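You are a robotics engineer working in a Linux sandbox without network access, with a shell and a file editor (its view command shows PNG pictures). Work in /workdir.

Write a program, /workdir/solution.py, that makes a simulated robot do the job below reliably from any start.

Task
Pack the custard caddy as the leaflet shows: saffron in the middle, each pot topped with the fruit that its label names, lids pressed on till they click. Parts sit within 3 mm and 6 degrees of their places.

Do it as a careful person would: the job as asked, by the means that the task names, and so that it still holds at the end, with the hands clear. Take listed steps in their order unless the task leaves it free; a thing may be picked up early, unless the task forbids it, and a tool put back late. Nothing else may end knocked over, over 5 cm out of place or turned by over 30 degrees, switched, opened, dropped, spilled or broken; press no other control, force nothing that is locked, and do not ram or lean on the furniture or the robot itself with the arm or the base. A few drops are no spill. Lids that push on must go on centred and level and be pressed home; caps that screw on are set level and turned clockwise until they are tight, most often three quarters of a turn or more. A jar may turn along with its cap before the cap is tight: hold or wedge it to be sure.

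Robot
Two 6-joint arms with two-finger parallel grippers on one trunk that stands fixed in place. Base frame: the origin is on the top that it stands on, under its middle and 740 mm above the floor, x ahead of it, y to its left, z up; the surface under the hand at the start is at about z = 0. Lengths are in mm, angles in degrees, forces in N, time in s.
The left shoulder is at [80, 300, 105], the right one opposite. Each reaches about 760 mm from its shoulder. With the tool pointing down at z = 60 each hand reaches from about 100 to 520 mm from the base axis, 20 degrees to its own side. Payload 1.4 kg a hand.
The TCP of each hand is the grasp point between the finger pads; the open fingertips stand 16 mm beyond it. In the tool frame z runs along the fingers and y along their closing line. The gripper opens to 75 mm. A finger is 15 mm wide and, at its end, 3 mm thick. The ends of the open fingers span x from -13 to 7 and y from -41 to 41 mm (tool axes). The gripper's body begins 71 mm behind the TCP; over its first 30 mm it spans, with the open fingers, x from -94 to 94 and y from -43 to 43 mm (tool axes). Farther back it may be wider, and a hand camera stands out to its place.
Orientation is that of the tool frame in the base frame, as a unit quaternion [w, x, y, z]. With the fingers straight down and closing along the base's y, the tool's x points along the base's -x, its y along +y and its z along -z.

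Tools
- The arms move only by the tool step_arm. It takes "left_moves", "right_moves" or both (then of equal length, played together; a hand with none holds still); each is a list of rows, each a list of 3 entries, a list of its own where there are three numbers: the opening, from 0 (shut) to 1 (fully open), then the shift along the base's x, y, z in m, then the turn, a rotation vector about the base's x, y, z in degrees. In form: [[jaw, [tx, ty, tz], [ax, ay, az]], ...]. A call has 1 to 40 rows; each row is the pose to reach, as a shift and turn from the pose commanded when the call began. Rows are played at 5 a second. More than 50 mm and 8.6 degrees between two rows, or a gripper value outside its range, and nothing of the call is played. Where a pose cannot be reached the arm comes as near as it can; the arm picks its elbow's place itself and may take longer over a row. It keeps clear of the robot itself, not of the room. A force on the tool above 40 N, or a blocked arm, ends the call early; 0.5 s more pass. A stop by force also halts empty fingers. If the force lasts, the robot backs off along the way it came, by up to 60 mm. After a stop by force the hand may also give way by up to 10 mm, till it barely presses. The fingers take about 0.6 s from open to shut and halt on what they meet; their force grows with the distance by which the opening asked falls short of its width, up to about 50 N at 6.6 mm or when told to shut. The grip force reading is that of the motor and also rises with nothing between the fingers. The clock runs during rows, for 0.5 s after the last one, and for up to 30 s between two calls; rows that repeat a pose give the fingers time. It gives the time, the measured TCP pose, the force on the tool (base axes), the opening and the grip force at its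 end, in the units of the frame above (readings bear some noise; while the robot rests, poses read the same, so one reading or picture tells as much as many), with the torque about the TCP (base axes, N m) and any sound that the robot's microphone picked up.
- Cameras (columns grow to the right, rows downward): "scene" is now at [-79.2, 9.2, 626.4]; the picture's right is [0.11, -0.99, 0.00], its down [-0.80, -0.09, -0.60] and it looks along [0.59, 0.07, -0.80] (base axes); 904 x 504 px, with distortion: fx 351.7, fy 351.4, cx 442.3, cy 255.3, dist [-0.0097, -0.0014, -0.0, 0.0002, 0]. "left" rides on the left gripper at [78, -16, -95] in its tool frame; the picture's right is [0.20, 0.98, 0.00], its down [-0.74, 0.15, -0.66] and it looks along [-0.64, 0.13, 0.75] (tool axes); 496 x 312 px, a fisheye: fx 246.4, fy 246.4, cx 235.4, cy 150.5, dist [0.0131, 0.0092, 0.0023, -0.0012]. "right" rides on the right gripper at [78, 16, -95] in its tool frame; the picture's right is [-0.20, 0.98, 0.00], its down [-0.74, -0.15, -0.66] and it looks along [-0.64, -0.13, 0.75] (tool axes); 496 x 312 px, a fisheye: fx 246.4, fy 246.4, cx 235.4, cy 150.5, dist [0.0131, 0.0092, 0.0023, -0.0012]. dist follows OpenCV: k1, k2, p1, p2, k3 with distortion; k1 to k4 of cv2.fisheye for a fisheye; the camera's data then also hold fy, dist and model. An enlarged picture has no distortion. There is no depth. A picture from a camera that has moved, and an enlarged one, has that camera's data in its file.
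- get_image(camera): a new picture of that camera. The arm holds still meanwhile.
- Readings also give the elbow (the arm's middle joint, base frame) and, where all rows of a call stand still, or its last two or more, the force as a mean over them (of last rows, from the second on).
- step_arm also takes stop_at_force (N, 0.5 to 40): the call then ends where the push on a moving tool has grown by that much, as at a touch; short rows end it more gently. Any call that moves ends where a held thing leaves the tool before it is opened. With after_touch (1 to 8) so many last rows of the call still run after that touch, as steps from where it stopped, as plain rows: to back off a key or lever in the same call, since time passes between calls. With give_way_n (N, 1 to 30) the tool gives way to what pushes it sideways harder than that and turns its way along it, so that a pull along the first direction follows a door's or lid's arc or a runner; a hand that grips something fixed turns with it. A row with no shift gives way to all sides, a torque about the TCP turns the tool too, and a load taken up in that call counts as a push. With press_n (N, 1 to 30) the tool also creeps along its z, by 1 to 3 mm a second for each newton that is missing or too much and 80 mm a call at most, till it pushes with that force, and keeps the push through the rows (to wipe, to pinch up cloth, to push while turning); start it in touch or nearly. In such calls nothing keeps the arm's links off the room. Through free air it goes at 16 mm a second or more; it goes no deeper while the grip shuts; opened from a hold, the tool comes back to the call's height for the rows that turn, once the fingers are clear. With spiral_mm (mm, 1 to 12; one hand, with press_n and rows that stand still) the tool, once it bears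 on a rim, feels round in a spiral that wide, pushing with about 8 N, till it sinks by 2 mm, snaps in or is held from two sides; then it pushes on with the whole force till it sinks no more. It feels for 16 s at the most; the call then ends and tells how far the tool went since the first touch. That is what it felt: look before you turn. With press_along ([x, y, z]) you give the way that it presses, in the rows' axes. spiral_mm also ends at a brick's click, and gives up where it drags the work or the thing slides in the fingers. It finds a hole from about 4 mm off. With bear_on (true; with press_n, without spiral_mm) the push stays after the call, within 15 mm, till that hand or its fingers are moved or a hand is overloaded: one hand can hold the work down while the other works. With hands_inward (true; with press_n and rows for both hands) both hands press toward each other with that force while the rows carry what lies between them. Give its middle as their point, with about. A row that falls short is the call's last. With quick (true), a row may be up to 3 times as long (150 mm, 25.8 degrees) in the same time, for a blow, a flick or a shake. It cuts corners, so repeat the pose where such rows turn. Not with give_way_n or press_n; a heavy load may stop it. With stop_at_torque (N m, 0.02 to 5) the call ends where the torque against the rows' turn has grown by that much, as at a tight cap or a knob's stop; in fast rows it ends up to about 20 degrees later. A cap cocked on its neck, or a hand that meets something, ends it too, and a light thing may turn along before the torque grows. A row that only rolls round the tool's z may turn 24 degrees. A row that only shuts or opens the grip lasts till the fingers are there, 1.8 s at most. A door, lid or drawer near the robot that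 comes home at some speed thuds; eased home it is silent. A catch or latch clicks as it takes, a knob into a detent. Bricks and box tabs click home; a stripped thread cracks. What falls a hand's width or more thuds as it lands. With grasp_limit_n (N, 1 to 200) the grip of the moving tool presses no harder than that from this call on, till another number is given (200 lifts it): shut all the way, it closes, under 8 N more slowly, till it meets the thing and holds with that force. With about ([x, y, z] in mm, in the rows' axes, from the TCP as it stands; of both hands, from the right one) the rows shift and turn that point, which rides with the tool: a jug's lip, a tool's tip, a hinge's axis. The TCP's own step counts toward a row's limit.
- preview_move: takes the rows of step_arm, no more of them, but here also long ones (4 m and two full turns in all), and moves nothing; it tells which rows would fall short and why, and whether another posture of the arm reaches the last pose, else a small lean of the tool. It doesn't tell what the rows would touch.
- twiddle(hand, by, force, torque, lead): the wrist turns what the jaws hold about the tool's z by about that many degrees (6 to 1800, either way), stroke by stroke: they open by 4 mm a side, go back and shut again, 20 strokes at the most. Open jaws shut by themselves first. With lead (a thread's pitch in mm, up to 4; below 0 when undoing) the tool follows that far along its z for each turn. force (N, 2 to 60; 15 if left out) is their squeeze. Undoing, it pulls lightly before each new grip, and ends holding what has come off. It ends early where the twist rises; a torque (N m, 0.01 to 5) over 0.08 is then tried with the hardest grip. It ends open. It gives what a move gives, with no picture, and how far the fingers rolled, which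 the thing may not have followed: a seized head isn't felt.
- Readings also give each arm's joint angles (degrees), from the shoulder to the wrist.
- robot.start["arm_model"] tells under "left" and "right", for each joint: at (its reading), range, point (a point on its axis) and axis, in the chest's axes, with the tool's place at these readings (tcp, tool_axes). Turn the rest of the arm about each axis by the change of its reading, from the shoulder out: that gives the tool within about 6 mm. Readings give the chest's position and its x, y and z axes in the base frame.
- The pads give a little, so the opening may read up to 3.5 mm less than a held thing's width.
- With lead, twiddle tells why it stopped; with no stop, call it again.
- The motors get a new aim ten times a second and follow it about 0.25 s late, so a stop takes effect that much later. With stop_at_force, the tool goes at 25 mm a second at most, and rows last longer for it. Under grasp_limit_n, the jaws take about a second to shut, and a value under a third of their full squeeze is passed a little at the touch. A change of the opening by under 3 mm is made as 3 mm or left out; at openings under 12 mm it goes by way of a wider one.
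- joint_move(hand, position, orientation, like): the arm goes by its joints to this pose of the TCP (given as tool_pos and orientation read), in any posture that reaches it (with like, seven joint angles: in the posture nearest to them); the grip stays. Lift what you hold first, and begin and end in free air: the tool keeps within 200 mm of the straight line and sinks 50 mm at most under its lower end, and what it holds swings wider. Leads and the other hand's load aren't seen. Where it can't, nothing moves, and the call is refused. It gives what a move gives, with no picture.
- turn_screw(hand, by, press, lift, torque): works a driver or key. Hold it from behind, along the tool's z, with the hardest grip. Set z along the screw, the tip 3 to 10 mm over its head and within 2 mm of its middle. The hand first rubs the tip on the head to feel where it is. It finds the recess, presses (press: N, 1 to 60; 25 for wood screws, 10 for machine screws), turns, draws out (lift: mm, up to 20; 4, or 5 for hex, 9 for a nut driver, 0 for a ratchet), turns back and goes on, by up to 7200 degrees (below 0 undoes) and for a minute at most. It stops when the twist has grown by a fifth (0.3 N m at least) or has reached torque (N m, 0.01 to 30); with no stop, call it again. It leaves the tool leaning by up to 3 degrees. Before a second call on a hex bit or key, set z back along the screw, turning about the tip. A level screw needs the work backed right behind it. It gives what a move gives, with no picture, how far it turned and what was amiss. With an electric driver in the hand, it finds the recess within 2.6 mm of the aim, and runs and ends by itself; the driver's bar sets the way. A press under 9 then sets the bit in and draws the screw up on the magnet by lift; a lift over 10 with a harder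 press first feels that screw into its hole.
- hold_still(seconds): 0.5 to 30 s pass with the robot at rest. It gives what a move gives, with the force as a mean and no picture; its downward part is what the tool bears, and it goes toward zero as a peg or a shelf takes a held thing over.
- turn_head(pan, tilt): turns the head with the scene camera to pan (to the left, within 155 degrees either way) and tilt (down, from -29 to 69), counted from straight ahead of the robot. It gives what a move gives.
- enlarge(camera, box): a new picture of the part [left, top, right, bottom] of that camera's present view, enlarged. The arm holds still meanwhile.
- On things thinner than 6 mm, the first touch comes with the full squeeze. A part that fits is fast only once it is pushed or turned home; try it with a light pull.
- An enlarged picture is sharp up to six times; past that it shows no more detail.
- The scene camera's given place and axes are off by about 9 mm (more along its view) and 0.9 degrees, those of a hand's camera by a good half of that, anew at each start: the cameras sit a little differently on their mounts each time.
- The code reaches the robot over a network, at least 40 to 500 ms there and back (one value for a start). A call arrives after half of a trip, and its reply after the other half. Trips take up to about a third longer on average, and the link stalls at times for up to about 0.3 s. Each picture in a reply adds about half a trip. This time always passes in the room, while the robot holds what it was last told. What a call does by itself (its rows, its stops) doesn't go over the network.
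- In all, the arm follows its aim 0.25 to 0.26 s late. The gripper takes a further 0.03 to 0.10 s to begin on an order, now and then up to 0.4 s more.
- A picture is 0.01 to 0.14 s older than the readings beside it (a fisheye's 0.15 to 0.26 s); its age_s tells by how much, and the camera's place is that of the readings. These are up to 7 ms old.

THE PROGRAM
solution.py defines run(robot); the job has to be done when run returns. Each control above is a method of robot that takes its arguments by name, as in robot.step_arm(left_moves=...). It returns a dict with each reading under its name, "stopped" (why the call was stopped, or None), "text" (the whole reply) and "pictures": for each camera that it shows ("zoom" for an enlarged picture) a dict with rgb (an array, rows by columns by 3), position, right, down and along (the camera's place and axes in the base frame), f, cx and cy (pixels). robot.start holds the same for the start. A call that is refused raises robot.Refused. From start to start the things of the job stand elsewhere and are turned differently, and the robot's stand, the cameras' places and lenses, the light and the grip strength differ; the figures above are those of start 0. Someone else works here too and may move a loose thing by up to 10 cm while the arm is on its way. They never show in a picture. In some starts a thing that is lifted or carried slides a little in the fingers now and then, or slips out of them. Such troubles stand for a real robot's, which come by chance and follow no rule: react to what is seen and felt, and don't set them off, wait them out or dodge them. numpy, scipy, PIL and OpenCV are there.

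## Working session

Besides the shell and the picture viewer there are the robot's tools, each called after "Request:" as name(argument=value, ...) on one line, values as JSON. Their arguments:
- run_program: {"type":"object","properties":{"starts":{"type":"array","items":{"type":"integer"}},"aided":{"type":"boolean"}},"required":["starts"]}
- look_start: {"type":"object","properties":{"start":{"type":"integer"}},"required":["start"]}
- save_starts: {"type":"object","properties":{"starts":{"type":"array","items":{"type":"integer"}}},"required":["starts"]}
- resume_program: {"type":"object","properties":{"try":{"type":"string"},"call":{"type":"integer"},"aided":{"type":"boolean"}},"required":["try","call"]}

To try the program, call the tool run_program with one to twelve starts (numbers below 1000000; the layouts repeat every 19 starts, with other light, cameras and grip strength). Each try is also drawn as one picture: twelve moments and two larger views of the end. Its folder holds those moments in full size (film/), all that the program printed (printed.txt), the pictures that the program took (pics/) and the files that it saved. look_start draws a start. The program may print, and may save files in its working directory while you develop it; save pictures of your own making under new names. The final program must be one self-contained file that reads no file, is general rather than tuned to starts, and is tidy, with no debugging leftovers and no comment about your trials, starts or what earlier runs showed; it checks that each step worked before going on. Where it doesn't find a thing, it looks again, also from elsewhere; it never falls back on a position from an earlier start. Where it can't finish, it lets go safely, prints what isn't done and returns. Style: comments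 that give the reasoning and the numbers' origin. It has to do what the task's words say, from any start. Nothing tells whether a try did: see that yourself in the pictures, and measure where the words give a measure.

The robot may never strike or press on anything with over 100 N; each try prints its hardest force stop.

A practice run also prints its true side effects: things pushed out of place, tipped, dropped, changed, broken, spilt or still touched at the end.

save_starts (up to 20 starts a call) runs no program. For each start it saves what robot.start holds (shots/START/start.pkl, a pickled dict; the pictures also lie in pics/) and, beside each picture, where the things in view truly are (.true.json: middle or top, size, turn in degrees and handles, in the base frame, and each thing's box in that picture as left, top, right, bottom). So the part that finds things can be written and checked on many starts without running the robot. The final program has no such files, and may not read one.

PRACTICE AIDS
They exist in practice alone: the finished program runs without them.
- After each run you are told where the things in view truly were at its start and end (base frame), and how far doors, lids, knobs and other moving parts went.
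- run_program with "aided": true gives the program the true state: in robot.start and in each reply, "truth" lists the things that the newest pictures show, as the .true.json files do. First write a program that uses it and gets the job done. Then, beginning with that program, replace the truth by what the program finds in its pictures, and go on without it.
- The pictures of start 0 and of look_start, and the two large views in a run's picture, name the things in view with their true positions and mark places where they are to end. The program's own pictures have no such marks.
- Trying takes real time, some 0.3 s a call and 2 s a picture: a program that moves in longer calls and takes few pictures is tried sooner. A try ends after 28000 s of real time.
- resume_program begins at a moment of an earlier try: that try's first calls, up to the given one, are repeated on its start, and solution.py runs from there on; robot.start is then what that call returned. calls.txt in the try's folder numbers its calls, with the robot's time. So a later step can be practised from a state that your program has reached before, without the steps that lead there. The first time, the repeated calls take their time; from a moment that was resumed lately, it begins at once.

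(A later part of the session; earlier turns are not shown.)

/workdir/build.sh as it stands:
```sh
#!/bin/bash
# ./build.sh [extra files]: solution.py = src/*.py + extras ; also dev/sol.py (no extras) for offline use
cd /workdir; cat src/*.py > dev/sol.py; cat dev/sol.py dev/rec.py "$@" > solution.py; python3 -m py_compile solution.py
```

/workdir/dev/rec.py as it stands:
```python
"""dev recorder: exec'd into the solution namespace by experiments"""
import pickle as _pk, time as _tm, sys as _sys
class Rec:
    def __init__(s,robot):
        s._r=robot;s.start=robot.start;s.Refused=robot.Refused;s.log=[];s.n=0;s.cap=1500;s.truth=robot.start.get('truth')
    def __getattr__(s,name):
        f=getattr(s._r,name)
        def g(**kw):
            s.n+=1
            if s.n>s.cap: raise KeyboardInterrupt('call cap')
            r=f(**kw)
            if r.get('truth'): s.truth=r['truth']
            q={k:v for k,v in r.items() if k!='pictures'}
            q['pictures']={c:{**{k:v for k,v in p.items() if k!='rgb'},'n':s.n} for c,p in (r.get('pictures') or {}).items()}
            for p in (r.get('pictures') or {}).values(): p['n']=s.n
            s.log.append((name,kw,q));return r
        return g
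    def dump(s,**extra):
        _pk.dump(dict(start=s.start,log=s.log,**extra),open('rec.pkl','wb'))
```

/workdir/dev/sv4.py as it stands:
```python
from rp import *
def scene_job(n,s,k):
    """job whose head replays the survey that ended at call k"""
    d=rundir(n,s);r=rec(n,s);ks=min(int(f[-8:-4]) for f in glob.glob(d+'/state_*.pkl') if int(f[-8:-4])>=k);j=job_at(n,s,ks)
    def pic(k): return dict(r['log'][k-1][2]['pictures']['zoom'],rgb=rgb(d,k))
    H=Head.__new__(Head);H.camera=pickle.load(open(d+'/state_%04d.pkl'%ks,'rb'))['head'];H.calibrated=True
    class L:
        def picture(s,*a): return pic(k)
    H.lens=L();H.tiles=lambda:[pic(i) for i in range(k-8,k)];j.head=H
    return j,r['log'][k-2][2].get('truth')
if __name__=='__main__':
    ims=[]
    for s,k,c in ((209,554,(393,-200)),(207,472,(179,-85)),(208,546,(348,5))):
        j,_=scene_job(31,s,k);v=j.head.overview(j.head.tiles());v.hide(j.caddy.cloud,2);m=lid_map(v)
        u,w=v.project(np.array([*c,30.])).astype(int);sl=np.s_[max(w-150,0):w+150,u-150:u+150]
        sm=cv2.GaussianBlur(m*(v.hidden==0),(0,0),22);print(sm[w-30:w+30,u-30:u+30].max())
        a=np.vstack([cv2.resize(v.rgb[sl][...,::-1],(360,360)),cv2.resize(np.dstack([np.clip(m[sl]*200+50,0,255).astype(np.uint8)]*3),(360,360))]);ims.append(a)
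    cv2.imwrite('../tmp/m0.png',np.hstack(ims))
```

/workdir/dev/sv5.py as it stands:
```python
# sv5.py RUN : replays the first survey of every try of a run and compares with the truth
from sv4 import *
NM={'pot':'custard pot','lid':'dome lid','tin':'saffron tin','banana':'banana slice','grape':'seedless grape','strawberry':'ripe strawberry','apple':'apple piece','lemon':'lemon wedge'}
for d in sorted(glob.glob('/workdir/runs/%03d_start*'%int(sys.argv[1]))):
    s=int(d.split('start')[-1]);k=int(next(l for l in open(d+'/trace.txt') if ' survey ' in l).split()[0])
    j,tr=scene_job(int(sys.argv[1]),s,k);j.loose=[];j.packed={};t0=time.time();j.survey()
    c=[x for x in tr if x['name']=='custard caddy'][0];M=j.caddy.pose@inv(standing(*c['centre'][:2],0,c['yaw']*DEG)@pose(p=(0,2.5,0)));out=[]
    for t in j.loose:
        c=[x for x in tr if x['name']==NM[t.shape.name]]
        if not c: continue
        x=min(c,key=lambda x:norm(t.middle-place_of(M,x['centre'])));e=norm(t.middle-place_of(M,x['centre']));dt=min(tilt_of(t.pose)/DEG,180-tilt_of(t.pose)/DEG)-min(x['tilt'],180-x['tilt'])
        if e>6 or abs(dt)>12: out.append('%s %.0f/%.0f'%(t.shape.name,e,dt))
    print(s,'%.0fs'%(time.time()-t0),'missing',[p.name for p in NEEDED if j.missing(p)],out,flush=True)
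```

```bash
cd /workdir && cat src/00_head.py src/10_geometry.py src/70_survey.py
```

```text
"""Pack the custard caddy."""
from functools import cached_property

import cv2
import numpy as np
from scipy.ndimage import gaussian_filter1d
from scipy.optimize import least_squares
from scipy.spatial import ConvexHull
from scipy.spatial.transform import Rotation


# ---------------------------------------------------------------------------
# Geometry. Lengths are in mm and angles in radians; a pose is a 4 x 4 matrix.
# Most helpers also take stacks of poses.
# ---------------------------------------------------------------------------

DEG = np.pi / 180
X, Y, UP = np.eye(3)


class Trouble(Exception):
    """A step didn't work; the message says which."""


def norm(v):
    return np.linalg.norm(v, axis=-1)


def unit(v):
    return v / (norm(v)[..., None] + 1e-12)


def rot(turn):
    turn = np.asarray(turn, float)
    return Rotation.from_rotvec(turn.reshape(-1, 3)).as_matrix().reshape(turn.shape + (3,))


def rot_about(axis, angle):
    return rot(np.asarray(angle, float)[..., None] * axis)


def turn_of(R):
    return Rotation.from_matrix(R.reshape(-1, 3, 3)).as_rotvec().reshape(R.shape[:-1])


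def pose(R=np.eye(3), p=(0, 0, 0)):
    R, p = np.asarray(R, float), np.asarray(p, float)
    T = np.zeros(np.broadcast_shapes(R.shape[:-2], p.shape[:-1]) + (4, 4))
    T[..., :3, :3], T[..., :3, 3], T[..., 3, 3] = R, p, 1
    return T


def inv(T):
    R = np.swapaxes(T[..., :3, :3], -1, -2)
    return pose(R, -(R @ T[..., :3, 3:])[..., 0])


def place_of(T, points):
    """Points (n x 3, or one) of frame T in the frame that T is given in."""
    points = np.asarray(points, float)
    if points.ndim == 1:
        return T[..., :3, :3] @ points + T[..., :3, 3]
    return points @ np.swapaxes(T[..., :3, :3], -1, -2) + T[..., None, :3, 3]


def shifted(T, shift):
    return pose(T[..., :3, :3], T[..., :3, 3] + shift)


def moved(T, step):
    """T shifted by step[:3] and turned about its own origin by step[3:], in outer axes."""
    return pose(rot(step[..., 3:]) @ T[..., :3, :3], T[..., :3, 3] + step[..., :3])


def step_between(A, B):
    """The step that moves A onto B."""
    turn = turn_of(B[..., :3, :3] @ np.swapaxes(A[..., :3, :3], -1, -2))
    return np.concatenate([B[..., :3, 3] - A[..., :3, 3], turn], -1)


def standing(x, y, z, yaw=0.0):
    return pose(rot_about(UP, yaw), np.stack(np.broadcast_arrays(x, y, z), -1))


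def tilt_of(T):
    return np.arccos(np.clip(T[..., 2, 2], -1, 1))


def yaw_of(T):
    return np.arctan2(T[..., 1, 0], T[..., 0, 0])


def least_turn(a, b):
    """The smallest rotation that takes direction a to direction b."""
    axis = np.cross(a, b)
    if norm(axis) < 1e-9 and a @ b < 0:
        return rot(np.pi * unit(np.cross(a, X if abs(a[0]) < 0.9 else Y)))
    return rot(unit(axis) * np.arctan2(norm(axis), a @ b))


def tool_axes(heading, lean):
    """Fingers down and closing level, their tips swung by `lean` toward `heading`."""
    return rot_about(UP, heading) @ rot_about(Y, -np.asarray(lean)) @ np.diag([-1.0, 1.0, -1.0])


def grid(*axes):
    """All combinations of the given values, one flat array for each axis."""
    return [a.ravel() for a in np.meshgrid(*axes, indexing="ij")]



# ---------------------------------------------------------------------------
# Finding everything with the scene camera. Its enlarged pictures are redrawn as
# one view straight down from the same eye, in which the table has one scale.
# ---------------------------------------------------------------------------

# The stretch of table that the arms can reach, and a little more (far left and near right).
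TABLE = np.array([[640.0, 700, 0], [90, -700, 0]])
MAP_SCALE = 1.5
LOOKING_DOWN = np.stack([-Y, -X, -UP], 1)


def top_view(views):
    eye = views[0].eye
    cx, cy = MAP_SCALE * (TABLE[0] - eye)[1::-1]
    size = tuple(int(v) for v in MAP_SCALE * (TABLE[0] - TABLE[1])[1::-1])
    top = View({"rgb": np.zeros((size[1], size[0], 3), np.uint8), "f": MAP_SCALE * eye[2], "cx": cx, "cy": cy},
               pose(LOOKING_DOWN, eye))
    top.hidden[:] = 1
    for view in views:
        warp = top.projection @ np.linalg.inv(view.projection)
        cv2.warpPerspective(view.rgb, warp, size, top.rgb, borderMode=cv2.BORDER_TRANSPARENT)
        cv2.warpPerspective(view.hidden, warp, size, top.hidden, borderMode=cv2.BORDER_TRANSPARENT)
    return top


def disc(radius):
    return cv2.getStructuringElement(cv2.MORPH_ELLIPSE, (2 * int(radius) + 1,) * 2)


def coloured(view):
    """Deep shadows can be as yellow as 0.2; the apple's flesh in full light has only 0.17."""
    light, red, yellow = cv2.split(view.against_table)
    mask = (red > 0.17) | (yellow > np.clip(0.15 - 0.25 * light, 0.11, 0.25))
    return (mask & (view.hidden == 0)).astype(np.uint8)


def custard_map(view):
    light, red, yellow = cv2.split(view.against_table)
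    return 0.6 * ((yellow > 0.35) & (red < 0.5)).astype(np.float32)


def lid_map(view):
    """The lids are bluer than what lies around them, by about 0.1."""
    blue = -view.against_table[..., 1:].sum(2)
    around = np.clip(128 + 400 * blue, 0, 255).astype(np.uint8)
    around[cv2.dilate(coloured(view) | view.hidden, disc(4)) > 0] = 128
    return np.clip((blue - (cv2.medianBlur(around, 181) - np.float32(128)) / 400) / 0.06, -0.3, 1)


def caddy_guesses(view, gaps):
    """The four ways in which the caddy could fill the largest patch of colour with its gaps closed."""
    mask = cv2.medianBlur(cv2.morphologyEx(coloured(view), cv2.MORPH_CLOSE, disc(gaps * MAP_SCALE / 2)), 41)
    depth = cv2.distanceTransform(np.pad(mask, 1), cv2.DIST_L2, 5)[1:-1, 1:-1]
    # The patch's core is free of the smaller things that touch it in the picture.
    count, labels = cv2.connectedComponents((depth >= 0.55 * depth.max()).astype(np.uint8))
    pixels = np.argwhere(labels == labels.flat[np.argmax(depth)])[:, ::-1]
    centre, _, angle = cv2.minAreaRect(view.point_at_height(pixels, 0.7 * CADDY_TOP)[:, :2].astype(np.float32))
    return standing(*centre, 0, (angle + np.arange(4) * 90) * DEG)


def straight_edges(view, z, yaw_range):
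    """For each yaw: a frame, and maps of the edges along its y and along its x at height z.

    A map's cell [i, j] lies at (2 i, 2 j) mm in the frame.
    """
    grey = view.colours(1.5)[..., 0].copy()
    plain = 1 - cv2.dilate(coloured(view) | view.hidden, disc(5)).astype(np.float32)
    cells = np.stack(np.meshgrid(np.arange(0.0, 700, 2), np.arange(0.0, 1400, 2), 0.0, indexing="ij"), -1)[:, :, 0]
    for yaw in yaw_range:
        frame = standing(*TABLE.mean(0)[:2], z, yaw) @ pose(p=(-350, -700, 0))
        at = view.project(place_of(frame, cells)).astype(np.float32)
        level = cv2.remap(grey, at, None, cv2.INTER_LINEAR, borderMode=cv2.BORDER_REPLICATE)
        free = cv2.remap(plain, at, None, cv2.INTER_LINEAR)
        # Sharp lines count, soft shadows and grain don't: bends of the brightness, averaged along them.
        yield frame, *(free * np.tanh(abs(cv2.blur(cv2.Sobel(level, -1, *order, ksize=1), run)) / 0.04)
                       for order, run in (((0, 2), (7, 1)), ((2, 0), (1, 7))))


def find_leaflet(view, caddy):
    """The card's foot is the longest straight line behind the caddy."""
    best = (0.0, None)
    for frame, lines, _ in straight_edges(view, 0, np.arange(-14, 14.1, 0.7) * DEG):
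        lines = cv2.blur(lines, (int(Leaflet.solid.half[1]), 1), borderType=cv2.BORDER_CONSTANT)
        lines[:int(place_of(inv(frame), caddy[:3, 3])[0] + 110) // 2] = 0
        i, j = np.unravel_index(np.argmax(lines), lines.shape)
        if lines[i, j] > best[0]:
            best = lines[i, j], frame @ pose(rot_about(Y, Leaflet.lean), (2 * i, 2 * j, 0))
    return [Thing(Leaflet, best[1])] if best[0] > 0.4 else []


def find_boards(view):
    """The boards are as white as the table; their four sides are sought together."""
    long, short = (int(h) for h in Board.solid.half[:2])
    found = []
    for frame, along_y, along_x in straight_edges(view, 7, np.arange(-16, 16.1, 1) * DEG):
        along_y, along_x = cv2.dilate(along_y, np.ones((3, 1))), cv2.dilate(along_x, np.ones((1, 3)))
        along_y, along_x = cv2.blur(along_y, (long, 1)), cv2.blur(along_x, (1, short))
        total = sum(np.roll(along_y, k * short // 2, 0) + np.roll(along_x, k * long // 2, 1) for k in (-1, 1)) / 4
        for _ in range(2):
            i, j = np.unravel_index(np.argmax(total), total.shape)
            found.append((total[i, j], frame @ standing(2 * i, 2 * j, -7, 90 * DEG)))
            total[:, max(j - long, 0):j + long] = 0
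    boards = []
    for score, T in sorted(found, key=lambda f: -f[0]):
        if score > 0.3 and len(boards) < 2 and all(norm(b.middle - T[:3, 3]) > 240 for b in boards):
            boards.append(Thing(Board, T))
    return boards


def resting(part, R, spot):
    """Poses with these attitudes that have the part's middle over a spot and its lowest point on it."""
    lowest = (R[..., 2, :] @ part.hull.cloud.T).min(-1)
    return pose(R, spot - R @ part.solid.middle * [1, 1, 0] - lowest[..., None] * UP)


def lift_needed(part, T, supports):
    """How far a part must rise to lie on the table and the given upright things, not in or over them."""
    points = place_of(T, part.hull.cloud)
    floor = np.zeros(points.shape[:-1])
    for thing in supports:
        floor = np.maximum(floor, thing.pose[2, 3] + thing.shape.solid.top(thing.own(points)))
    return (floor - points[..., 2]).max(-1)


def laid_down(part, T, eye, supports):
    """The pose slid along the line of sight until the part rests on something."""
    sight = eye - place_of(T, part.solid.middle)
    for _ in range(3):
        T = shifted(T, sight / sight[2] * lift_needed(part, T, supports))
    return T


def resting_guesses(part, view, point, supports, rests):
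    """Poses that put a part on the line of sight to a point; at a board's edge it may lean."""
    middle, leans = view.point_at_height(view.project(point), part.solid.middle[2] + 5), [np.eye(3)]
    for thing in [] if part.rolls else supports:
        local = thing.own(middle) - thing.shape.solid.middle
        beyond = abs(local[:2]) - thing.shape.solid.half[:2]
        # The edge bears the part somewhere between its middle and its rim.
        slant = np.arcsin(min(2 * thing.shape.solid.half[2] / (1.6 * part.solid.half[0]), 0.6))
        for k in np.flatnonzero((beyond > -12) & (beyond.max() < 2 * part.solid.half[0])):
            leans.append(rot(slant * np.sign(local[k]) * np.cross(UP, thing.pose[:3, k])))
    return np.array([laid_down(part, pose(lean @ R, middle - lean @ R @ part.solid.middle), view.eye, supports)
                     for lean in leans for R in rests])


def overlap(view, part, T, patch):
    """Intersection over union of a part's silhouette and a patch (a convex polygon of pixels)."""
    outline = cv2.convexHull(view.project(place_of(T, part.hull.cloud)).astype(np.float32))
    common = cv2.intersectConvexConvex(outline, patch)[0]
    return common / (cv2.contourArea(outline) + cv2.contourArea(patch) - common)


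def likeness(view, part, T):
    """How well the hues of the faces that show agree with the picture, from 0 to 1."""
    hull, faces = part.hull, part.hull.fair_sample
    sight = unit(place_of(inv(T), view.eye)[..., None, :] - hull.centres[faces])
    facing = np.maximum(np.sum(sight * hull.planes[faces, :3], -1), 0)
    points = place_of(T, 0.85 * hull.centres[faces] + 0.15 * part.solid.middle)
    seen = view.sample(view.against_table, points)[..., 1:]
    if part is LID:
        # The clear dome makes the caddy pale and the table a little blue.
        agreement = np.where(view.sample(view.screened, points), np.exp(-0.5 * (norm(seen) / 0.2) ** 2),
                             np.clip(0.5 - seen.sum(-1) / 0.1, 0, 1))
    else:
        # The light makes a hue paler or deeper, that of the shiny tin most of all.
        hue, gloss = hull.colours[faces, 1:], 2.0 if part is TIN else 1.4
        depth = np.clip(np.sum(seen * unit(hue), -1), norm(hue) / gloss, norm(hue) * gloss)
        agreement = np.exp(-0.5 * (norm(seen - depth[..., None] * unit(hue)) / part.hue_spread) ** 2)
    weights = facing * view.shows(points)
    return np.sum(weights * agreement, -1) / np.maximum(weights.sum(-1), 0.5 * facing.sum(-1))


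def find_large(part, count, view, evidence, supports):
    """Pots or lids: fitted at the peaks of a map, each hiding what it explains from the next.

    They are sought upright first, and only if some are missing in any attitude.
    """
    found, small = [], dict(dsize=None, fx=1 / 3, fy=1 / 3, interpolation=cv2.INTER_AREA)
    for rests, spots in ((part.rests[:1], 6), (part.rests[1:], 2)):
        left = evidence.copy()
        for _ in range(count + 6):
            smooth = cv2.GaussianBlur(cv2.resize(left * (view.hidden == 0), **small), (0, 0), 5 * MAP_SCALE)
            if len(found) == count or smooth.max() < 0.4:
                break
            peak = 3 * np.array(np.unravel_index(np.argmax(smooth), smooth.shape)[::-1]) + 1
            cv2.circle(left, peak.tolist(), int(18 * MAP_SCALE), 0, -1)
            guesses = resting_guesses(part, view, view.point_at_height(peak, 0), supports, rests)
            best = fit(part, shifted(guesses[:, None], ring(7, 0, spots)), view,
                       lambda T: part.lying_leeway(T, 5, 7))
            if best.score > 0.47 and best.shown > 0.5:
                found.append(Thing(part, laid_down(part, best.pose, view.eye, supports)))
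                view.hide(found[-1].outline, 1.5)
    return found


def find_small(parts, view, supports):
    """Each patch of colour is tried as each part; the best matches are handed out first."""
    mask = cv2.morphologyEx(coloured(view), cv2.MORPH_OPEN, disc(4 * MAP_SCALE))
    patches = [cv2.convexHull(c).astype(np.float32)
               for c in cv2.findContours(mask, cv2.RETR_EXTERNAL, cv2.CHAIN_APPROX_SIMPLE)[0]]
    matches = []
    for k, patch in enumerate(patches):
        moments = cv2.moments(patch)
        point = view.point_at_height(np.array([moments["m10"], moments["m01"]]) / moments["m00"], 0)
        for part in parts:
            def worth(T):
                return overlap(view, part, T, patch) * likeness(view, part, T)
            guesses = sorted(resting_guesses(part, view, point, supports, part.rests), key=worth)[-5:]
            if worth(guesses[-1]) > 0.1:
                fits = [fit(part, T, view, part.lying_leeway(T, 3, 10)) for T in guesses]
                matches += [(f.score * worth(f.pose), k, part, f.pose) for f in fits]
    found, used = [], set()
    for value, k, part, T in sorted(matches, key=lambda m: -m[0]):
        if value > 0.1 and not {k, part} & used:
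            used |= {k, part}
            found.append(Thing(part, laid_down(part, T, view.eye, supports)))
    return found


def merit(view, part, found):
    return found.score * np.sqrt(found.shown) * likeness(view, part, found.pose)


def hunt(part, view, place, radius, supports, count):
    """Fits of a part that may have fallen any way round near a place, the best first.

    The caddy is as colourful as the parts, so nothing there stands out. Instead random poses are
    lowered onto the supports, and the tenth of them whose hues agree best is fitted.
    """
    rng = np.random.default_rng(0)
    spread, lean, share = rng.random((3, 10 * count))
    outward, leaning = rot_about(UP, 360 * DEG * rng.random((2, 10 * count))) @ X
    # Half of the poses lean, by up to 45 degrees, and about a quarter start from the first rest.
    rests = part.rests[np.maximum((share * 1.25 - 0.25) * len(part.rests), 0).astype(int)]
    attitudes = rot_about(leaning, np.maximum(90 * lean - 45, 0) * DEG * (not part.rolls)) @ rests
    guesses = resting(part, attitudes, place + radius * np.sqrt(spread)[:, None] * outward)
    guesses = shifted(guesses, lift_needed(part, guesses, supports)[:, None] * UP)
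    guesses = guesses[np.argsort(-likeness(view, part, guesses))[:count]]
    fits = [fit(part, T, view, part.leeway(T, 5, 10)) for T in guesses]
    return sorted(fits, key=lambda found: -merit(view, part, found))


class Head:
    """The scene camera. The head is turned once and stays so, and so its calibration holds.

    The caddy stands flat on the table and shows its pose to a fraction of a millimetre. The
    frame used from then on is the one in which it first stood where this camera saw it.
    """

    def __init__(self, robot):
        robot.turn_head(pan=0, tilt=56)
        self.lens = Lens(robot, "scene")
        self.camera = camera_pose(robot.get_image(camera="scene")["pictures"]["scene"])
        self.calibrated = False

    def tiles(self):
        """Eight enlargements that cover the table at about 2 pixels a millimetre."""
        pixels = self.lens.pixels(self.camera, block(TABLE[1] + 60 * Y, TABLE[0] - 60 * Y + 40 * UP, 2000))
        low, high = np.maximum(pixels.min(0), 0), np.minimum(pixels.max(0), self.lens.size)
        step = (high - low) / (4, 2)
        return [self.lens.enlarge(low + step * k - 2, low + step * k + step + 2)
                for k in np.stack(grid(range(4), range(2)), 1)]

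    def overview(self, tiles):
        return top_view([View(tile, self.camera) for tile in tiles])

    def find_caddy(self, tiles, shape, earlier):
        """It is sought where it last stood, then by its colour, then so across the grey of lids."""
        view = self.overview(tiles)
        for guesses in earlier + [caddy_guesses(view, gaps) for gaps in (0, 60)]:
            found = fit(shape, guesses, view, freedom((6, 6, 4), (0.5, 0.5, 3)), tries=2)
            if found.score > 0.4:
                break
        else:
            raise Trouble("the caddy isn't in view")
        close = View(self.lens.picture(self.camera, place_of(found.pose, 1.1 * shape.solid.cloud)), self.camera)
        seen = fit(shape, found.pose, close, freedom(3, 0.7)).pose
        x, y, _ = close.point_at_height(close.project(seen[:3, 3]), 0)
        T = standing(x, y, 0, yaw_of(seen))
        if not self.calibrated:
            self.camera, self.calibrated = T @ inv(seen) @ self.camera, True
        return T
```

```bash
cd /workdir && ./build.sh dev/trace.py && cd dev && (nohup sh -c 'python3 sv5.py 30; python3 sv5.py 32' > /workdir/tmp/sv5.out 2>&1 &) ; sleep 240; cat /workdir/tmp/sv5.out
```

```text
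1 12s missing [] []
12 10s missing [] []
13 10s missing [] []
14 11s missing [] []
15 10s missing [] []
16 10s missing [] []
17 10s missing [] []
18 9s missing [] []
24 10s missing [] []
28 12s missing [] []
4 11s missing [] []
8 13s missing [] []
213 11s missing [] []
214 11s missing [] []
215 10s missing [] []
216 10s missing [] []
217 10s missing [] []
218 10s missing [] []
219 10s missing [] []
220 11s missing [] []
221 10s missing [] []
222 9s missing [] []
```

```bash
cd /workdir && cat src/50_robot.py src/60_room.py
```

```text
# ---------------------------------------------------------------------------
# The robot's controls, in terms of true poses.
# ---------------------------------------------------------------------------

FULL_OPENING = 75.0
# Row lengths, a row lasting 0.2 s: well under the limits of 50 mm and 8.6 degrees.
FREE_PACE, CARRY_PACE, SLOW_PACE = (36.0, 7 * DEG), (20.0, 4 * DEG), (7.0, 2 * DEG)
# How far each joint trails its command when crept to and fro, less a fifth against overshoot.
FRICTION = np.array([0.12, 0.4, 0.4, 0.28, 0.2, 0.12]) * DEG
# How stiffly the motors hold their joints (N m a radian), from the give under a known push.
STIFFNESS = np.array([80, 80, 80, 15, 15, 15])
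# Lids click at about this force (N).
CLICK_FORCE = 21
# Joint angles that draw an arm up and out of the scene camera's view of the table.
REST = {"left": np.array([20, -25, -10, 80, 0, 0]) * DEG,
        "right": np.array([-20, -25, -10, 80, 0, 0]) * DEG}


def camera_pose(picture):
    axes = np.stack([picture["right"], picture["down"], picture["along"]], 1)
    return pose(Rotation.from_matrix(axes).as_matrix(), picture["position"])


def tool_reading(reply, side):
    w, x, y, z = reply[side + "_orientation"]
    return pose(Rotation.from_quat([x, y, z, w]).as_matrix(), reply[side + "_tool_pos"])


class Lens:
    """Takes enlarged pictures of given points with one of the cameras."""

    def __init__(self, robot, name):
        given = robot.start["pictures"][name]
        self.robot, self.name, self.fisheye = robot, name, given.get("model") == "fisheye"
        self.f, self.centre = given["f"], np.array([given["cx"], given["cy"]])
        self.size = np.array(np.shape(given["rgb"])[1::-1])

    def pixels(self, camera, points):
        """Where points lie in the plain picture; its slight distortion doesn't matter here."""
        local = place_of(inv(camera), points)
        if self.fisheye:
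            angle = np.arctan2(norm(local[..., :2]), local[..., 2])
            return self.centre + self.f * angle[..., None] * unit(local[..., :2])
        return self.centre + self.f * local[..., :2] / np.maximum(local[..., 2:], 1.0)

    def sees(self, camera, points):
        pixels = self.pixels(camera, points)
        return np.all((pixels > 0) & (pixels < self.size), -1)

    def enlarge(self, low, high):
        low = np.clip(low, 0, self.size - 40)
        box = [float(v) for v in (*low, *np.clip(high, low + 40, self.size))]
        return self.robot.enlarge(camera=self.name, box=box)["pictures"]["zoom"]

    def picture(self, camera, points):
        pixels = self.pixels(camera, points)
        return self.enlarge(pixels.min(0), pixels.max(0))


def straight(A, B):
    """Poses from A to B, close enough together to stand for the line."""
    step = step_between(A, B)
    count = 2 + int(max(norm(step[:3]) / 8, norm(step[3:]) / (2 * DEG)))
    return moved(A, np.linspace(0, 1, count)[:, None] * step)


class Arm:
    """One arm, its gripper and its camera.

    Every move is given as a change from the last reading. The command's lead over the reading
    is thereby carried along, and nothing has to be known about it after a stop.
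    """

    def __init__(self, robot, side):
        self.robot, self.side, self.lens = robot, side, Lens(robot, side)
        mount = inv(tool_reading(robot.start, side)) @ camera_pose(robot.start["pictures"][side])
        self.model = ArmModel(side, mount)
        self.jaw, self.lead = FULL_OPENING, 0 * FRICTION
        self.calibrated, self.load, self.clicked = False, None, False
        self.note(robot.start)

    def note(self, reply):
        self.reply = reply
        self.q = self.read = self.model.joints_read(tool_reading(reply, self.side))
        self.opening, self.squeeze = reply[self.side + "_gripper_width"], reply[self.side + "_finger_force"]
        self.lost_hold = "left the tool" in str(reply.get("stopped"))
        self.clicked |= any(word in str(reply.get("heard")) for word in ("snap", "click"))

    @property
    def tool(self):
        return self.model.tool_at(self.q)

    @property
    def camera(self):
        return self.tool @ self.model.mount

    @property
    def strained(self):
        """In free air the force reads under 6 N, which is the joints' friction."""
        return norm(self.reply[self.side + "_force"]) > 7.5

    def send(self, steps, jaws=None, **options):
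        """Plays rows; true if they ran to their end."""
        rows = [[float(jaw / FULL_OPENING), (s[:3] / 1000).tolist(), (s[3:] / DEG).tolist()]
                for jaw, s in zip(jaws or [self.jaw] * len(steps), steps)]
        self.note(self.robot.step_arm(**{self.side + "_moves": rows}, **options))
        return not self.reply["stopped"] and "out of reach" not in self.reply["text"]

    def play(self, rows, **options):
        """Goes through rows of joint readings, each joint led by its friction's width."""
        leads = [self.lead]
        for change in np.diff(np.vstack([self.q, rows]), axis=0):
            leads.append(np.clip(leads[-1] + 3 * change, -FRICTION, FRICTION))
        aims = self.model.reading_at(np.vstack([self.q, rows]) + leads)
        # Twenty rows turn the tool by less than half a turn, which a rotation vector can hold.
        # The last one is repeated, so that the arm is at rest for readings and pictures.
        for k in range(0, len(rows), 20):
            part = aims[k + 1:k + 21]
            if not self.send(step_between(aims[k], np.concatenate([part, part[-1:]])), **options):
                self.lead = 0 * FRICTION
                return False
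        self.lead = np.clip(leads[-1] + rows[-1] - self.q, -FRICTION, FRICTION)
        return True

    def follow(self, joints, pace, **options):
        """Goes along a path of joint readings, starting and ending softly."""
        joints = np.vstack([self.q, joints])
        poses = self.model.reading_at(joints)
        steps = step_between(poses[:-1], poses[1:])
        length = np.cumsum(np.maximum(norm(steps[:, :3]) / pace[0], norm(steps[:, 3:]) / pace[1]))
        count = int(np.ceil(length[-1])) + 1
        speeds = np.r_[0.5, np.ones(max(count - 2, 0)), 0.5]
        at = np.cumsum(speeds) / speeds.sum() * length[-1]
        if self.play(np.stack([np.interp(at, np.r_[0, length], q) for q in joints.T], 1), **options):
            return True
        # A soft thing that yields to the opening asked is reported as lost, though it still resists with 3 N or more.
        if self.lost_hold and self.jaw > 0 and self.squeeze > 1.5:
            return self.follow(joints[min(np.argmin(norm(joints - self.q)) + 1, len(joints) - 1):], pace, **options)
        return False

    def glide(self, tool, pace=SLOW_PACE, **options):
        """Moves the tool along a straight line."""
        return self.follow(self.model.joints_for(straight(self.tool, tool)[1:]), pace, **options)

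    def miss(self, tool):
        """How far the tool is from a pose; height counts by half, a degree as a millimetre."""
        step = step_between(self.tool, tool)
        return max(norm(step[:3] * (1, 1, 0.5)), norm(step[3:]) / DEG)

    def settle(self, tool, within):
        """Corrects until the reading agrees, each move erring anew by about 1 mm; false if blocked.

        Corrections that take no effect add up. Friction swallows some of them; when a force
        builds up as well, something is in the way, and they are taken back.
        """
        swallowed = np.zeros(6)
        for _ in range(9):
            if self.miss(tool) < within:
                break
            if not self.glide(tool):
                return False
            swallowed += step_between(self.tool, tool)
            if norm(swallowed[:3]) > 6 and self.strained:
                self.send(-swallowed * [[0.5], [1], [1]])
                return False
        return True

    def press(self, forces):
        """Bears straight down with each force in turn, until a click has been heard.

        The wrist is softer than the shoulder, so a command straight into the work would push
        askew. Instead each joint is led by just the angle that its share of the load takes up.
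        """
        start, force = self.q, 0.0
        give = -step_between(forward(start), forward(start + 1e-4 * np.eye(6)))[:, 2] / 1e-4 / 1000 / STIFFNESS

        def ramp(first, last, rows):
            aims = self.model.reading_at(start + np.r_[np.linspace(first, last, rows), last, last][:, None] * give)
            return self.send(step_between(aims[0], aims[1:]))

        for more in forces:
            # After a stop the robot has let up by itself.
            if not ramp(force, more, 2 + int(more - force) // 3):
                return
            force = more
            if self.clicked and force >= CLICK_FORCE:
                break
        ramp(force, 0, 8)

    def rise(self, height):
        """Goes straight up, or as nearly so as the joints allow."""
        joints = self.model.joints_for(straight(self.tool, shifted(self.tool, height * UP))[1:])
        low, high = np.minimum(JOINT_LOW - 2 * DEG, self.q), np.maximum(JOINT_HIGH + 2 * DEG, self.q)
        return self.follow(np.clip(joints, low, high), SLOW_PACE)

    def set_jaw(self, opening, **options):
        """The command first gives up its lead, or the arm would creep after it by a millimetre or three."""
        back = step_between(*self.model.reading_at(np.array([self.q + self.lead, self.q])))
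        before, self.jaw, self.lead = self.jaw, float(np.clip(opening, 0, FULL_OPENING)), 0 * FRICTION
        self.send([back] * 4, [before] + [self.jaw] * 3, **options)

    def look(self, points):
        """A View of these points with the fingers marked as hidden."""
        picture = self.lens.picture(self.camera, points)
        # The camera's place is a second reading of the arm, about as noisy as the first.
        self.q = (self.read + self.model.joints_read(camera_pose(picture) @ inv(self.model.given_mount))) / 2
        view = View(picture, self.camera)
        for solid in Fingers(self.opening).solids:
            view.hide(place_of(self.tool, solid), 1.0)
        return view


# ---------------------------------------------------------------------------
# What is known to stand on the table, and ways through it.
# ---------------------------------------------------------------------------

TRAVEL_MARGIN = 16.0


class Thing:
    def __init__(self, shape, T):
        self.shape, self.pose = shape, T

    @property
    def middle(self):
        return place_of(self.pose, self.shape.solid.middle)

    @property
    def cloud(self):
        return place_of(self.pose, self.shape.solid.cloud)

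    @property
    def outline(self):
        """Points whose hull is its shape, closer than the solid's where that is known."""
        return place_of(self.pose, getattr(self.shape, "hull", self.shape.solid).cloud)

    def own(self, points):
        return (points - self.pose[:3, 3]) @ self.pose[:3, :3]

    def distance(self, points):
        return self.shape.solid.distance(self.own(points))


ROBOT_PARTS = [Thing(Post, pose())] + [Thing(Plate, pose(p=foot)) for foot in FOOT.values()]


def clearance(tools, points, things):
    """For each tool pose, the least distance of its points from the table and the things."""
    world = place_of(tools, points)
    least = world[..., 2].min(-1)
    for thing in things:
        # Only points within 40 mm of a thing's bounds are worth measuring; more is ample anyway.
        cloud = thing.cloud
        near = np.all((world > cloud.min(0) - 40) & (world < cloud.max(0) + 40), -1)
        distance = np.full(near.shape, 40.0)
        distance[near] = thing.distance(world[near])
        least = np.minimum(least, distance.min(-1))
    return least


def own_room(model, tools, points):
    """How far the hand's points stay from its upper arm, whose axis the robot keeps 50 mm from."""
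    link = model.foot @ link_poses(model.joints_for(tools))[1]
    local = place_of(inv(link) @ tools, points) - JOINT_AT[1]
    local[..., 2] -= np.clip(local[..., 2], 0, UPPER_ARM)
    return norm(local).min(-1) - 50


def way_between(model, start, goal, points, things):
    """The most direct path of joint readings that keeps a margin; None if all would hit something.

    Detours rise at both ends. They may also swing outward, for the hand to turn near its own
    shoulder, or inward, to pass the leaflet.
    """
    def margin_of(tools):
        return min(clearance(tools, points, things).min(), own_room(model, tools, points).min() + 12)

    ends = model.tool_at(np.array([start, goal]))
    at_ends, heights = margin_of(ends), ends[:, 2, 3]
    outward = unit((ends[:, :3, 3] - model.foot[:3, 3]) * [1, 1, 0])
    detours = sorted(zip(*grid([0, 40, -40, 80, -80, -130], [0, 15, 30, 50, 75, 110, 150])),
                     key=lambda detour: 1.5 * abs(detour[0]) + detour[1])
    best, best_margin = None, min(at_ends, 0) - 8
    for detour in [None] + detours:
        stations = [start, goal]
        if detour:
            raised = shifted(ends, UP * (heights.max() + detour[1] - heights)[:, None])
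            between = np.array([raised[0], *shifted(raised, detour[0] * outward), raised[1]]) if detour[0] else raised
            stations[1:1] = np.clip(model.joints_for(between), JOINT_LOW, JOINT_HIGH)
        path = np.vstack([np.linspace(a, b, 2 + int(abs(b - a).max() / (2 * DEG)))[1:]
                          for a, b in zip(stations, stations[1:])])
        margin = margin_of(model.tool_at(path))
        if margin > best_margin + 0.5:
            best, best_margin = path, margin
        if margin >= min(TRAVEL_MARGIN, at_ends - 1):
            break
    log("way", best_margin, at_ends)
    return best


def outlooks(model, point, distances, things, room, upward=0.0):
    """Tool poses with `room` around the hand, from which its camera sees a point.

    The point lies straight ahead, or `upward` by that angle in the picture, away from the fingers.
    """
    azimuth = np.arctan2(*(point - model.foot[:3, 3])[1::-1])
    heading, lean, roll, distance = grid(np.arange(-90, 91, 22.5) * DEG + azimuth, np.arange(-30, 41, 14) * DEG,
                                         np.array([-24, 0, 24]) * DEG, distances)
    tools = pose(tool_axes(heading, lean) @ rot_about(X, roll))
    sights = tools @ model.mount @ pose(rot_about(X, upward))
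    tools[:, :3, 3] = point - distance[:, None] * sights[:, :3, 2] - sights[:, :3, 3]
    tools, points = tools[model.slack(tools) > 2 * DEG], hand_points(FULL_OPENING, model.mount)
    return tools[(own_room(model, tools, points) > 10) & (clearance(tools, points, things) > room)]
```

Request:
run_program(starts=[236])

```text
start 236: the program ran to its end; ended at 717 s after 479 calls; force stops 0; side effects: none; picture: runs/038_start236/film.png
truly, at the start (base frame, mm): custard caddy middle [363.0, -29.0, 15.0], turned 1.0 degrees; saffron tin middle [509.0, 297.0, 20.0], turned -161.0 degrees; custard pot middle [447.0, 157.0, 37.0], turned 18.0 degrees; custard pot middle [318.0, 254.0, 37.0], turned 87.0 degrees; custard pot middle [286.0, 382.0, 37.0], turned -11.0 degrees; custard pot middle [418.0, 249.0, 37.0], turned 87.0 degrees; ripe strawberry middle [288.0, -235.0, 24.0], turned 90.0 degrees; seedless grape middle [500.0, -413.0, 11.0], turned 84.0 degrees; apple piece middle [413.0, -386.0, 21.0], turned -88.0 degrees; banana slice middle [234.0, 219.0, 13.0], turned -95.0 degrees; dome lid middle [318.0, -321.0, 32.0], turned 90.0 degrees; dome lid middle [287.0, -420.0, 32.0], turned 175.0 degrees; dome lid middle [395.0, -315.0, 32.0], turned 7.0 degrees; dome lid middle [202.0, -189.0, 22.0], turned -160.0 degrees; pot board middle [368.0, 256.0, 5.0], turned -93.0 degrees; lid board middle [368.0, -325.0, 5.0], turned -90.0 degrees
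truly, at the end (base frame, mm): custard caddy middle [363.0, -29.0, 15.0], turned 1.0 degrees; saffron tin middle [363.0, -27.0, 31.0], turned 150.0 degrees; custard pot middle [312.0, 24.0, 38.0], turned 3.0 degrees; custard pot middle [412.0, 24.0, 38.0], turned 96.0 degrees; custard pot middle [313.0, -78.0, 38.0], turned -130.0 degrees; custard pot middle [414.0, -76.0, 38.0], turned 88.0 degrees; ripe strawberry middle [313.0, -78.0, 69.0], turned 149.0 degrees; seedless grape middle [413.0, -76.0, 66.0], turned 126.0 degrees; apple piece middle [314.0, 24.0, 66.0], turned 0.0 degrees; banana slice middle [412.0, 24.0, 63.0], turned -16.0 degrees; dome lid middle [414.0, -76.0, 79.0], turned 80.0 degrees; dome lid middle [312.0, 24.0, 79.0], turned -149.0 degrees; dome lid middle [412.0, 24.0, 79.0], turned 3.0 degrees; dome lid middle [313.0, -78.0, 79.0], turned -129.0 degrees; lid board middle [368.0, -325.0, 5.0], turned -90.0 degrees; pot board middle [368.0, 256.0, 5.0], turned -93.0 degrees
Starting afresh: the pot isn't where it was.
The caddy is packed.
calls 479 real 477 cpu 105
```

```bash
cd /workdir && cat tmp/sv5.out | tail -3; grep -n -i "straw" runs/038_start236/trace.txt | cut -c1-220 | head -40; cat dev/score.py; cat dev/trace.py
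```

```text
222 9s missing [] []
223 10s missing [] []
224 9s missing [] []
50:110 plan pot strawberry cost 3.7 left final (True, True, 0) lean 15 at [315. 261.  37.]
57:132 plan pot strawberry cost 3.8 left final (True, True, 0) lean 15 at [284. 389.  36.]
154:289 plan strawberry strawberry cost 6.3 right final (True, False, 0) lean 15 at [ 284. -227.   25.]
155:291 inspect strawberry sc 0.71 sh 1.00 d [ 2.  -1.1 -0.7] [  -0.    -0.  -130.8] tilt 0
156:293 inspect strawberry sc 0.67 sh 1.00 d [-1.8  1.1 -0.1] [  0.    0.  126.1] tilt 0
157:295 inspect strawberry sc 0.64 sh 1.00 d [ 2.2 -2.1  1.3] [  -0.    -0.  -126.5] tilt 0
158:297 inspect strawberry sc 0.71 sh 1.00 d [-0.4  0.7 -0.5] [0.  0.  4.6] tilt 0
159:303 inspect strawberry sc 0.70 sh 1.00 d [ 0.3  0.2 -0. ] [ 0.  0. -2.] tilt 0
162:306 in hand strawberry sc 0.79 sh 0.69 d [0.5 0.2 0.4] [ 0.  -0.  -0.8] tilt 0 (0.79 0.83)
163:308 in hand strawberry sc 0.80 sh 0.71 d [0.2 0.6 0.4] [-0.  -0.  -1.2] tilt 0 (0.80 0.82)
165:311 in hand strawberry sc 0.80 sh 0.70 d [0.1 0.1 0.1] [0.  0.  1.2] tilt 0 (0.80 0.78)
170:317 placed strawberry sc 0.80 sh 0.94 d [-2.4  0.5 -0. ] [  0.    0.  -22.3] tilt 0 (0.80 0.76)
175:325 placed strawberry sc 0.80 sh 0.96 d [-0.9 -0.1 -0. ] [0.  0.  2.7] tilt 0 (0.80 0.79)
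177:329 placed strawberry sc 0.65 sh 1.00 d [-0.5  0.3 -0. ] [0.  0.  1.4] tilt 0 (0.65 0.64)
235:443 plan lid strawberry cost 4.1 right final (True, True, 0) lean 8 at [ 197. -182.   21.]
# end errors from the last truths of aided runs: score.py RUN
from ap1 import *
import glob
n=int(sys.argv[1]);np.set_printoptions(precision=1,suppress=True,linewidth=200)
for d in sorted(glob.glob('/workdir/runs/%03d_start*'%n),key=lambda d:int(d.split('start')[1])):
    s=int(d.split('start')[1]);r=rec(n,s);last={}
    for name,kw,q in r['log']:
        for x in q.get('truth') or []: last[x['name']]=x
    try: C=true_caddy(r)
    except Exception: print(s,'?');continue
    o=[]
    for nm,w in WELLS.items():
        x=last[NM[nm]];e=place_of(inv(C),x['centre'])[:2]-w;o.append('%s %.1f%s%s'%(nm[:3],norm(e),' t%d'%x['tilt'] if x['tilt']>3 else '',' y%d'%((x['yaw']-yaw_of(C)/DEG+180)%360-180) if nm in('apple','strawberry') else ''))
    print(s,len(r['log']),' | '.join(o))

import traceback as _tb
np.set_printoptions(suppress=True,linewidth=200,precision=1)
_L=[];_F=open('trace.txt','w');_S={}
_NM={'pot':'custard pot','lid':'dome lid','tin':'saffron tin','banana':'banana slice','grape':'seedless grape','strawberry':'ripe strawberry','apple':'apple piece','lemon':'lemon wedge'}
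def _st(A,B):
    s=step_between(A,B);return '%s %s'%(s[:3].round(1),(s[3:]/DEG).round(1))
def _snap(tag,v,shape,T):
    im=np.clip(v.rgb[...,::-1]*min(2.5,130/max(v.rgb.mean(),1)),0,255).astype(np.uint8).copy()
    rows=shape.edges(place_of(inv(T),v.eye));W=place_of(T,rows[:,:3]);P=v.project(W)
    for p,o in zip(P,v.shows(W)):
        if abs(p).max()<5000: cv2.circle(im,(int(p[0]*8),int(p[1]*8)),10,(0,255,0) if o else (255,0,0),-1,cv2.LINE_AA,3)
    cv2.imwrite('dbg_%04d_%s.jpg'%(_S['R'].n,tag),im)
def _pack(v): return dict(n=v.n,camera=v.camera,f=v.f,centre=v.centre,hidden=np.packbits(v.hidden),white=v.white,screens=[(x.shape.name,x.pose) for x in v.screens])
def _truths(shape):
    R=_S['R'];j=_S['job'];tr=R.truth or [];c=[x for x in tr if x['name']=='custard caddy'] or _S.get('c');_S['c']=c
    if not c: return []
    M=j.caddy.pose@inv(standing(*c[0]['centre'][:2],0,c[0]['yaw']*DEG)@pose(p=(0,2.5,0)))
    L=[(place_of(M,x['centre']),x['tilt']) for x in tr if x['name']==_NM[shape.name]]
    return [(p,t) for p,t in L if min([norm(y.middle-p) for y in j.packed.values() if y.shape is shape]+[99])>9]
def _true(shape,T):
    m=place_of(T,shape.solid.middle);L=_truths(shape)
    if not L: return ' TRUE none'
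    p,t=min(L,key=lambda x:norm(x[0]-m));return ' TRUE off %s t%d'%((m-p).round(),t)
def _scene(th):
    j=_S['job'];return dict(supports=[(x.shape.name,x.pose) for x in j.boards+[j.caddy]+list(j.packed.values())],truths=_truths(th.shape))
_vi=View.__init__
def _vi2(self,picture,camera): _vi(self,picture,camera);self.n=picture.get('n')
View.__init__=_vi2
def log(tag,*a):
    R=_S['R'];t=''
    if tag=='plan' or tag=='TROUBLE': _save()
    if tag in('caddy','inspect','in hand','placed'):
        v,shape,f,T=a[:4];m=pose(p=shape.solid.middle)
        t='%s sc %.2f sh %.2f d %s tilt %.0f'%(shape.name,f.score,f.shown,_st(T@m,f.pose@m),tilt_of(f.pose)/DEG);_snap(tag.replace(' ','')+'_'+shape.name,v,a[4] if len(a)>4 else shape,f.pose)
        if tag in('in hand','placed'): t+=' '+_S['slid']
        _L.append((tag,R.n,shape.name,dict(camera=v.camera,f=v.f,centre=v.centre,hidden=np.packbits(v.hidden),guess=T,pose=f.pose,score=f.score)))
        if tag=='placed' and R.truth:
            c=[x for x in R.truth if x['name']=='custard caddy'];k=[x for x in R.truth if x['name']==_NM[shape.name]]
            if k:
                x=min(k,key=lambda x:norm(np.array(x['centre'])-(f.pose@m)[:3,3]));t+=' TRUE tilt %s z %s'%(x['tilt'],x['foot_top_z'])
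                if c: t+=' local %s'%place_of(inv(standing(*c[0]['centre'][:2],0,c[0]['yaw']*DEG)@pose(p=(0,2.5,0))),x['centre'])+' yaw %.0f'%((x['yaw']-c[0]['yaw']+180)%360-180)+' seen %s yaw %.0f'%(place_of(inv(_S['job'].caddy.pose),(f.pose@m)[:3,3]),yaw_of(inv(_S['job'].caddy.pose)@f.pose)/DEG)
    elif tag=='survey': _S['known']=list(a[0].loose);t=' '.join('%s%s'%(x.shape.name[:3],x.middle.round().astype(int).tolist()) for x in [a[0].caddy]+a[0].loose).replace(', ',',')
    elif tag=='search':
        v=a[1];t=' '.join('%s%s'%(x.shape.name[:3],x.middle.round().astype(int).tolist()) for x in a[0].loose if x not in _S.get('known',[])).replace(', ',',')
    elif tag=='fallen':
        v,th,f,place=a;t='%s %s t%.0f %.2f %.2f %.2f'%(th.shape.name,th.middle.round(),tilt_of(f.pose)/DEG,f.score,f.shown,likeness(v,th.shape,f.pose))+_true(th.shape,f.pose)
        _L.append((tag,R.n,th.shape.name,dict(views=[_pack(v)],pose=f.pose,place=place,**_scene(th))))
    elif tag=='pinpoint':
        vs,th,val,T=a;t='%s %s t%.0f -> t%.0f value %.2f'%(th.shape.name,th.middle.round(),tilt_of(th.pose)/DEG,tilt_of(T)/DEG,val)+_true(th.shape,T);_snap('pin_'+th.shape.name,vs[1],th.shape,T)
        _L.append((tag,R.n,th.shape.name,dict(views=[_pack(v) for v in vs],guess=th.pose,pose=T,value=val,**_scene(th))))
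    elif tag=='calibrated': t='%s fingers %.2f resid %s'%(a[0].side,a[1].score,np.array([norm(step_between(c,a[0].model.tool_at(q)@a[0].model.mount)[:3]) for q,c in a[2]]).round(1))
    elif tag=='opened':
        if a[0]>-1.2: return
        t='%.1f'%a[0]
    elif tag=='slid':
        _S['slid']='(%.2f %.2f)'%a;return
    elif tag=='way':
        if a[0]>4: return
        t='%.1f ends %.1f'%a
    elif tag=='plan': t='%s %s cost %.1f %s final %s lean %.0f at %s'%(a[0].name,a[1],a[2].cost,a[2].arm.side,(a[2].goal.final,a[2].goal.any_spin,HOLDS[a[0]].index(a[2].hold)),180-tilt_of(a[2].grip)/DEG,a[3].middle.round())
    elif tag in('before grip','above','down'):
        r=a[0].reply;t='%s F %s w %.1f %s %s'%(_st(a[1],a[0].tool),r[a[0].side+'_force'],a[0].opening,a[2] if tag!='before grip' else '',r['stopped'] or '')
        t+=' '+' '.join(l for l in r['text'].splitlines() if 'sound' in l.lower() or 'click' in l.lower() or 'hear' in l.lower() or 'reach' in l.lower())
    elif tag=='slip': t='%s at %s: %s'%(a[1].thing.shape.name,a[1].thing.middle.round(),a[0].reply['stopped'])
    elif tag=='gripped': t='w %.1f f %.1f'%(a[0].opening,a[0].reply[a[0].side+'_finger_force'])
    else: t=' '.join(str(x) for x in a)
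    print(R.n,tag,t,file=_F,flush=True)
_SH={x.name:x for x in (POT,LID,TIN,BANANA,GRAPE,STRAWBERRY,APPLE,LEMON,Board,Leaflet,Post,Plate,Caddy)}
def _save():
    j=_S['job'];f=lambda L:[(t.shape.name,t.pose) for t in L]
    if j.caddy is not None: _pk.dump(dict(start=_S['R'].start,caddy=j.caddy.pose,fixed=f(j.fixed),loose=f(j.loose),packed=[(p.name,w,t.pose) for (p,w),t in j.packed.items()],head=j.head.camera,arms=[(a.model.errors,a.lead,a.jaw,a.calibrated) for a in j.arms]),open('state_%04d.pkl'%_S['R'].n,'wb'))
def _load(R,fn,n):
    d=_pk.load(open(fn,'rb'));now=R.start;R.start=d['start'];j=Job(R);f=lambda L:[Thing(_SH[n],T) for n,T in L];R.n=n
    j.caddy=Thing(Caddy,d['caddy']);j.fixed=f(d['fixed']);j.loose=f(d['loose']);j.packed={(_SH[p],w):Thing(_SH[p],T) for p,w,T in d['packed']}
    j.head=Head.__new__(Head);j.head.lens=Lens(R,'scene');j.head.camera=d['head'];j.head.calibrated=True
    r=R.hold_still(seconds=0.5)
    for a,(e,lead,jaw,c) in zip(j.arms,d['arms']):
        a.model=ArmModel(a.side,a.model.given_mount,e);a.lead,a.jaw,a.calibrated=lead,jaw,c;a.note(r)
    return j
_RESUME=None
def _experiment(job):
    try: job.pack_all();job.clear_hands()
    except Trouble as t: log('TROUBLE',t);job.work()
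def run(robot):
    R=_S['R']=Rec(robot);t0=_tm.time();c0=_tm.process_time();job=_S['job']=_load(R,*_RESUME) if _RESUME else Job(R)
    try: _experiment(job) if _RESUME else (job.work(),job.report())
    except (Exception,KeyboardInterrupt): print(_tb.format_exc()[-300:]);print(_tb.format_exc(),file=_F)
    finally:
        R.dump(L=_L,models={a.side:(a.model.given_mount,a.model.errors) for a in job.arms});print('calls',R.n,'real %.0f cpu %.0f'%(_tm.time()-t0,_tm.process_time()-c0));_F.flush()
```

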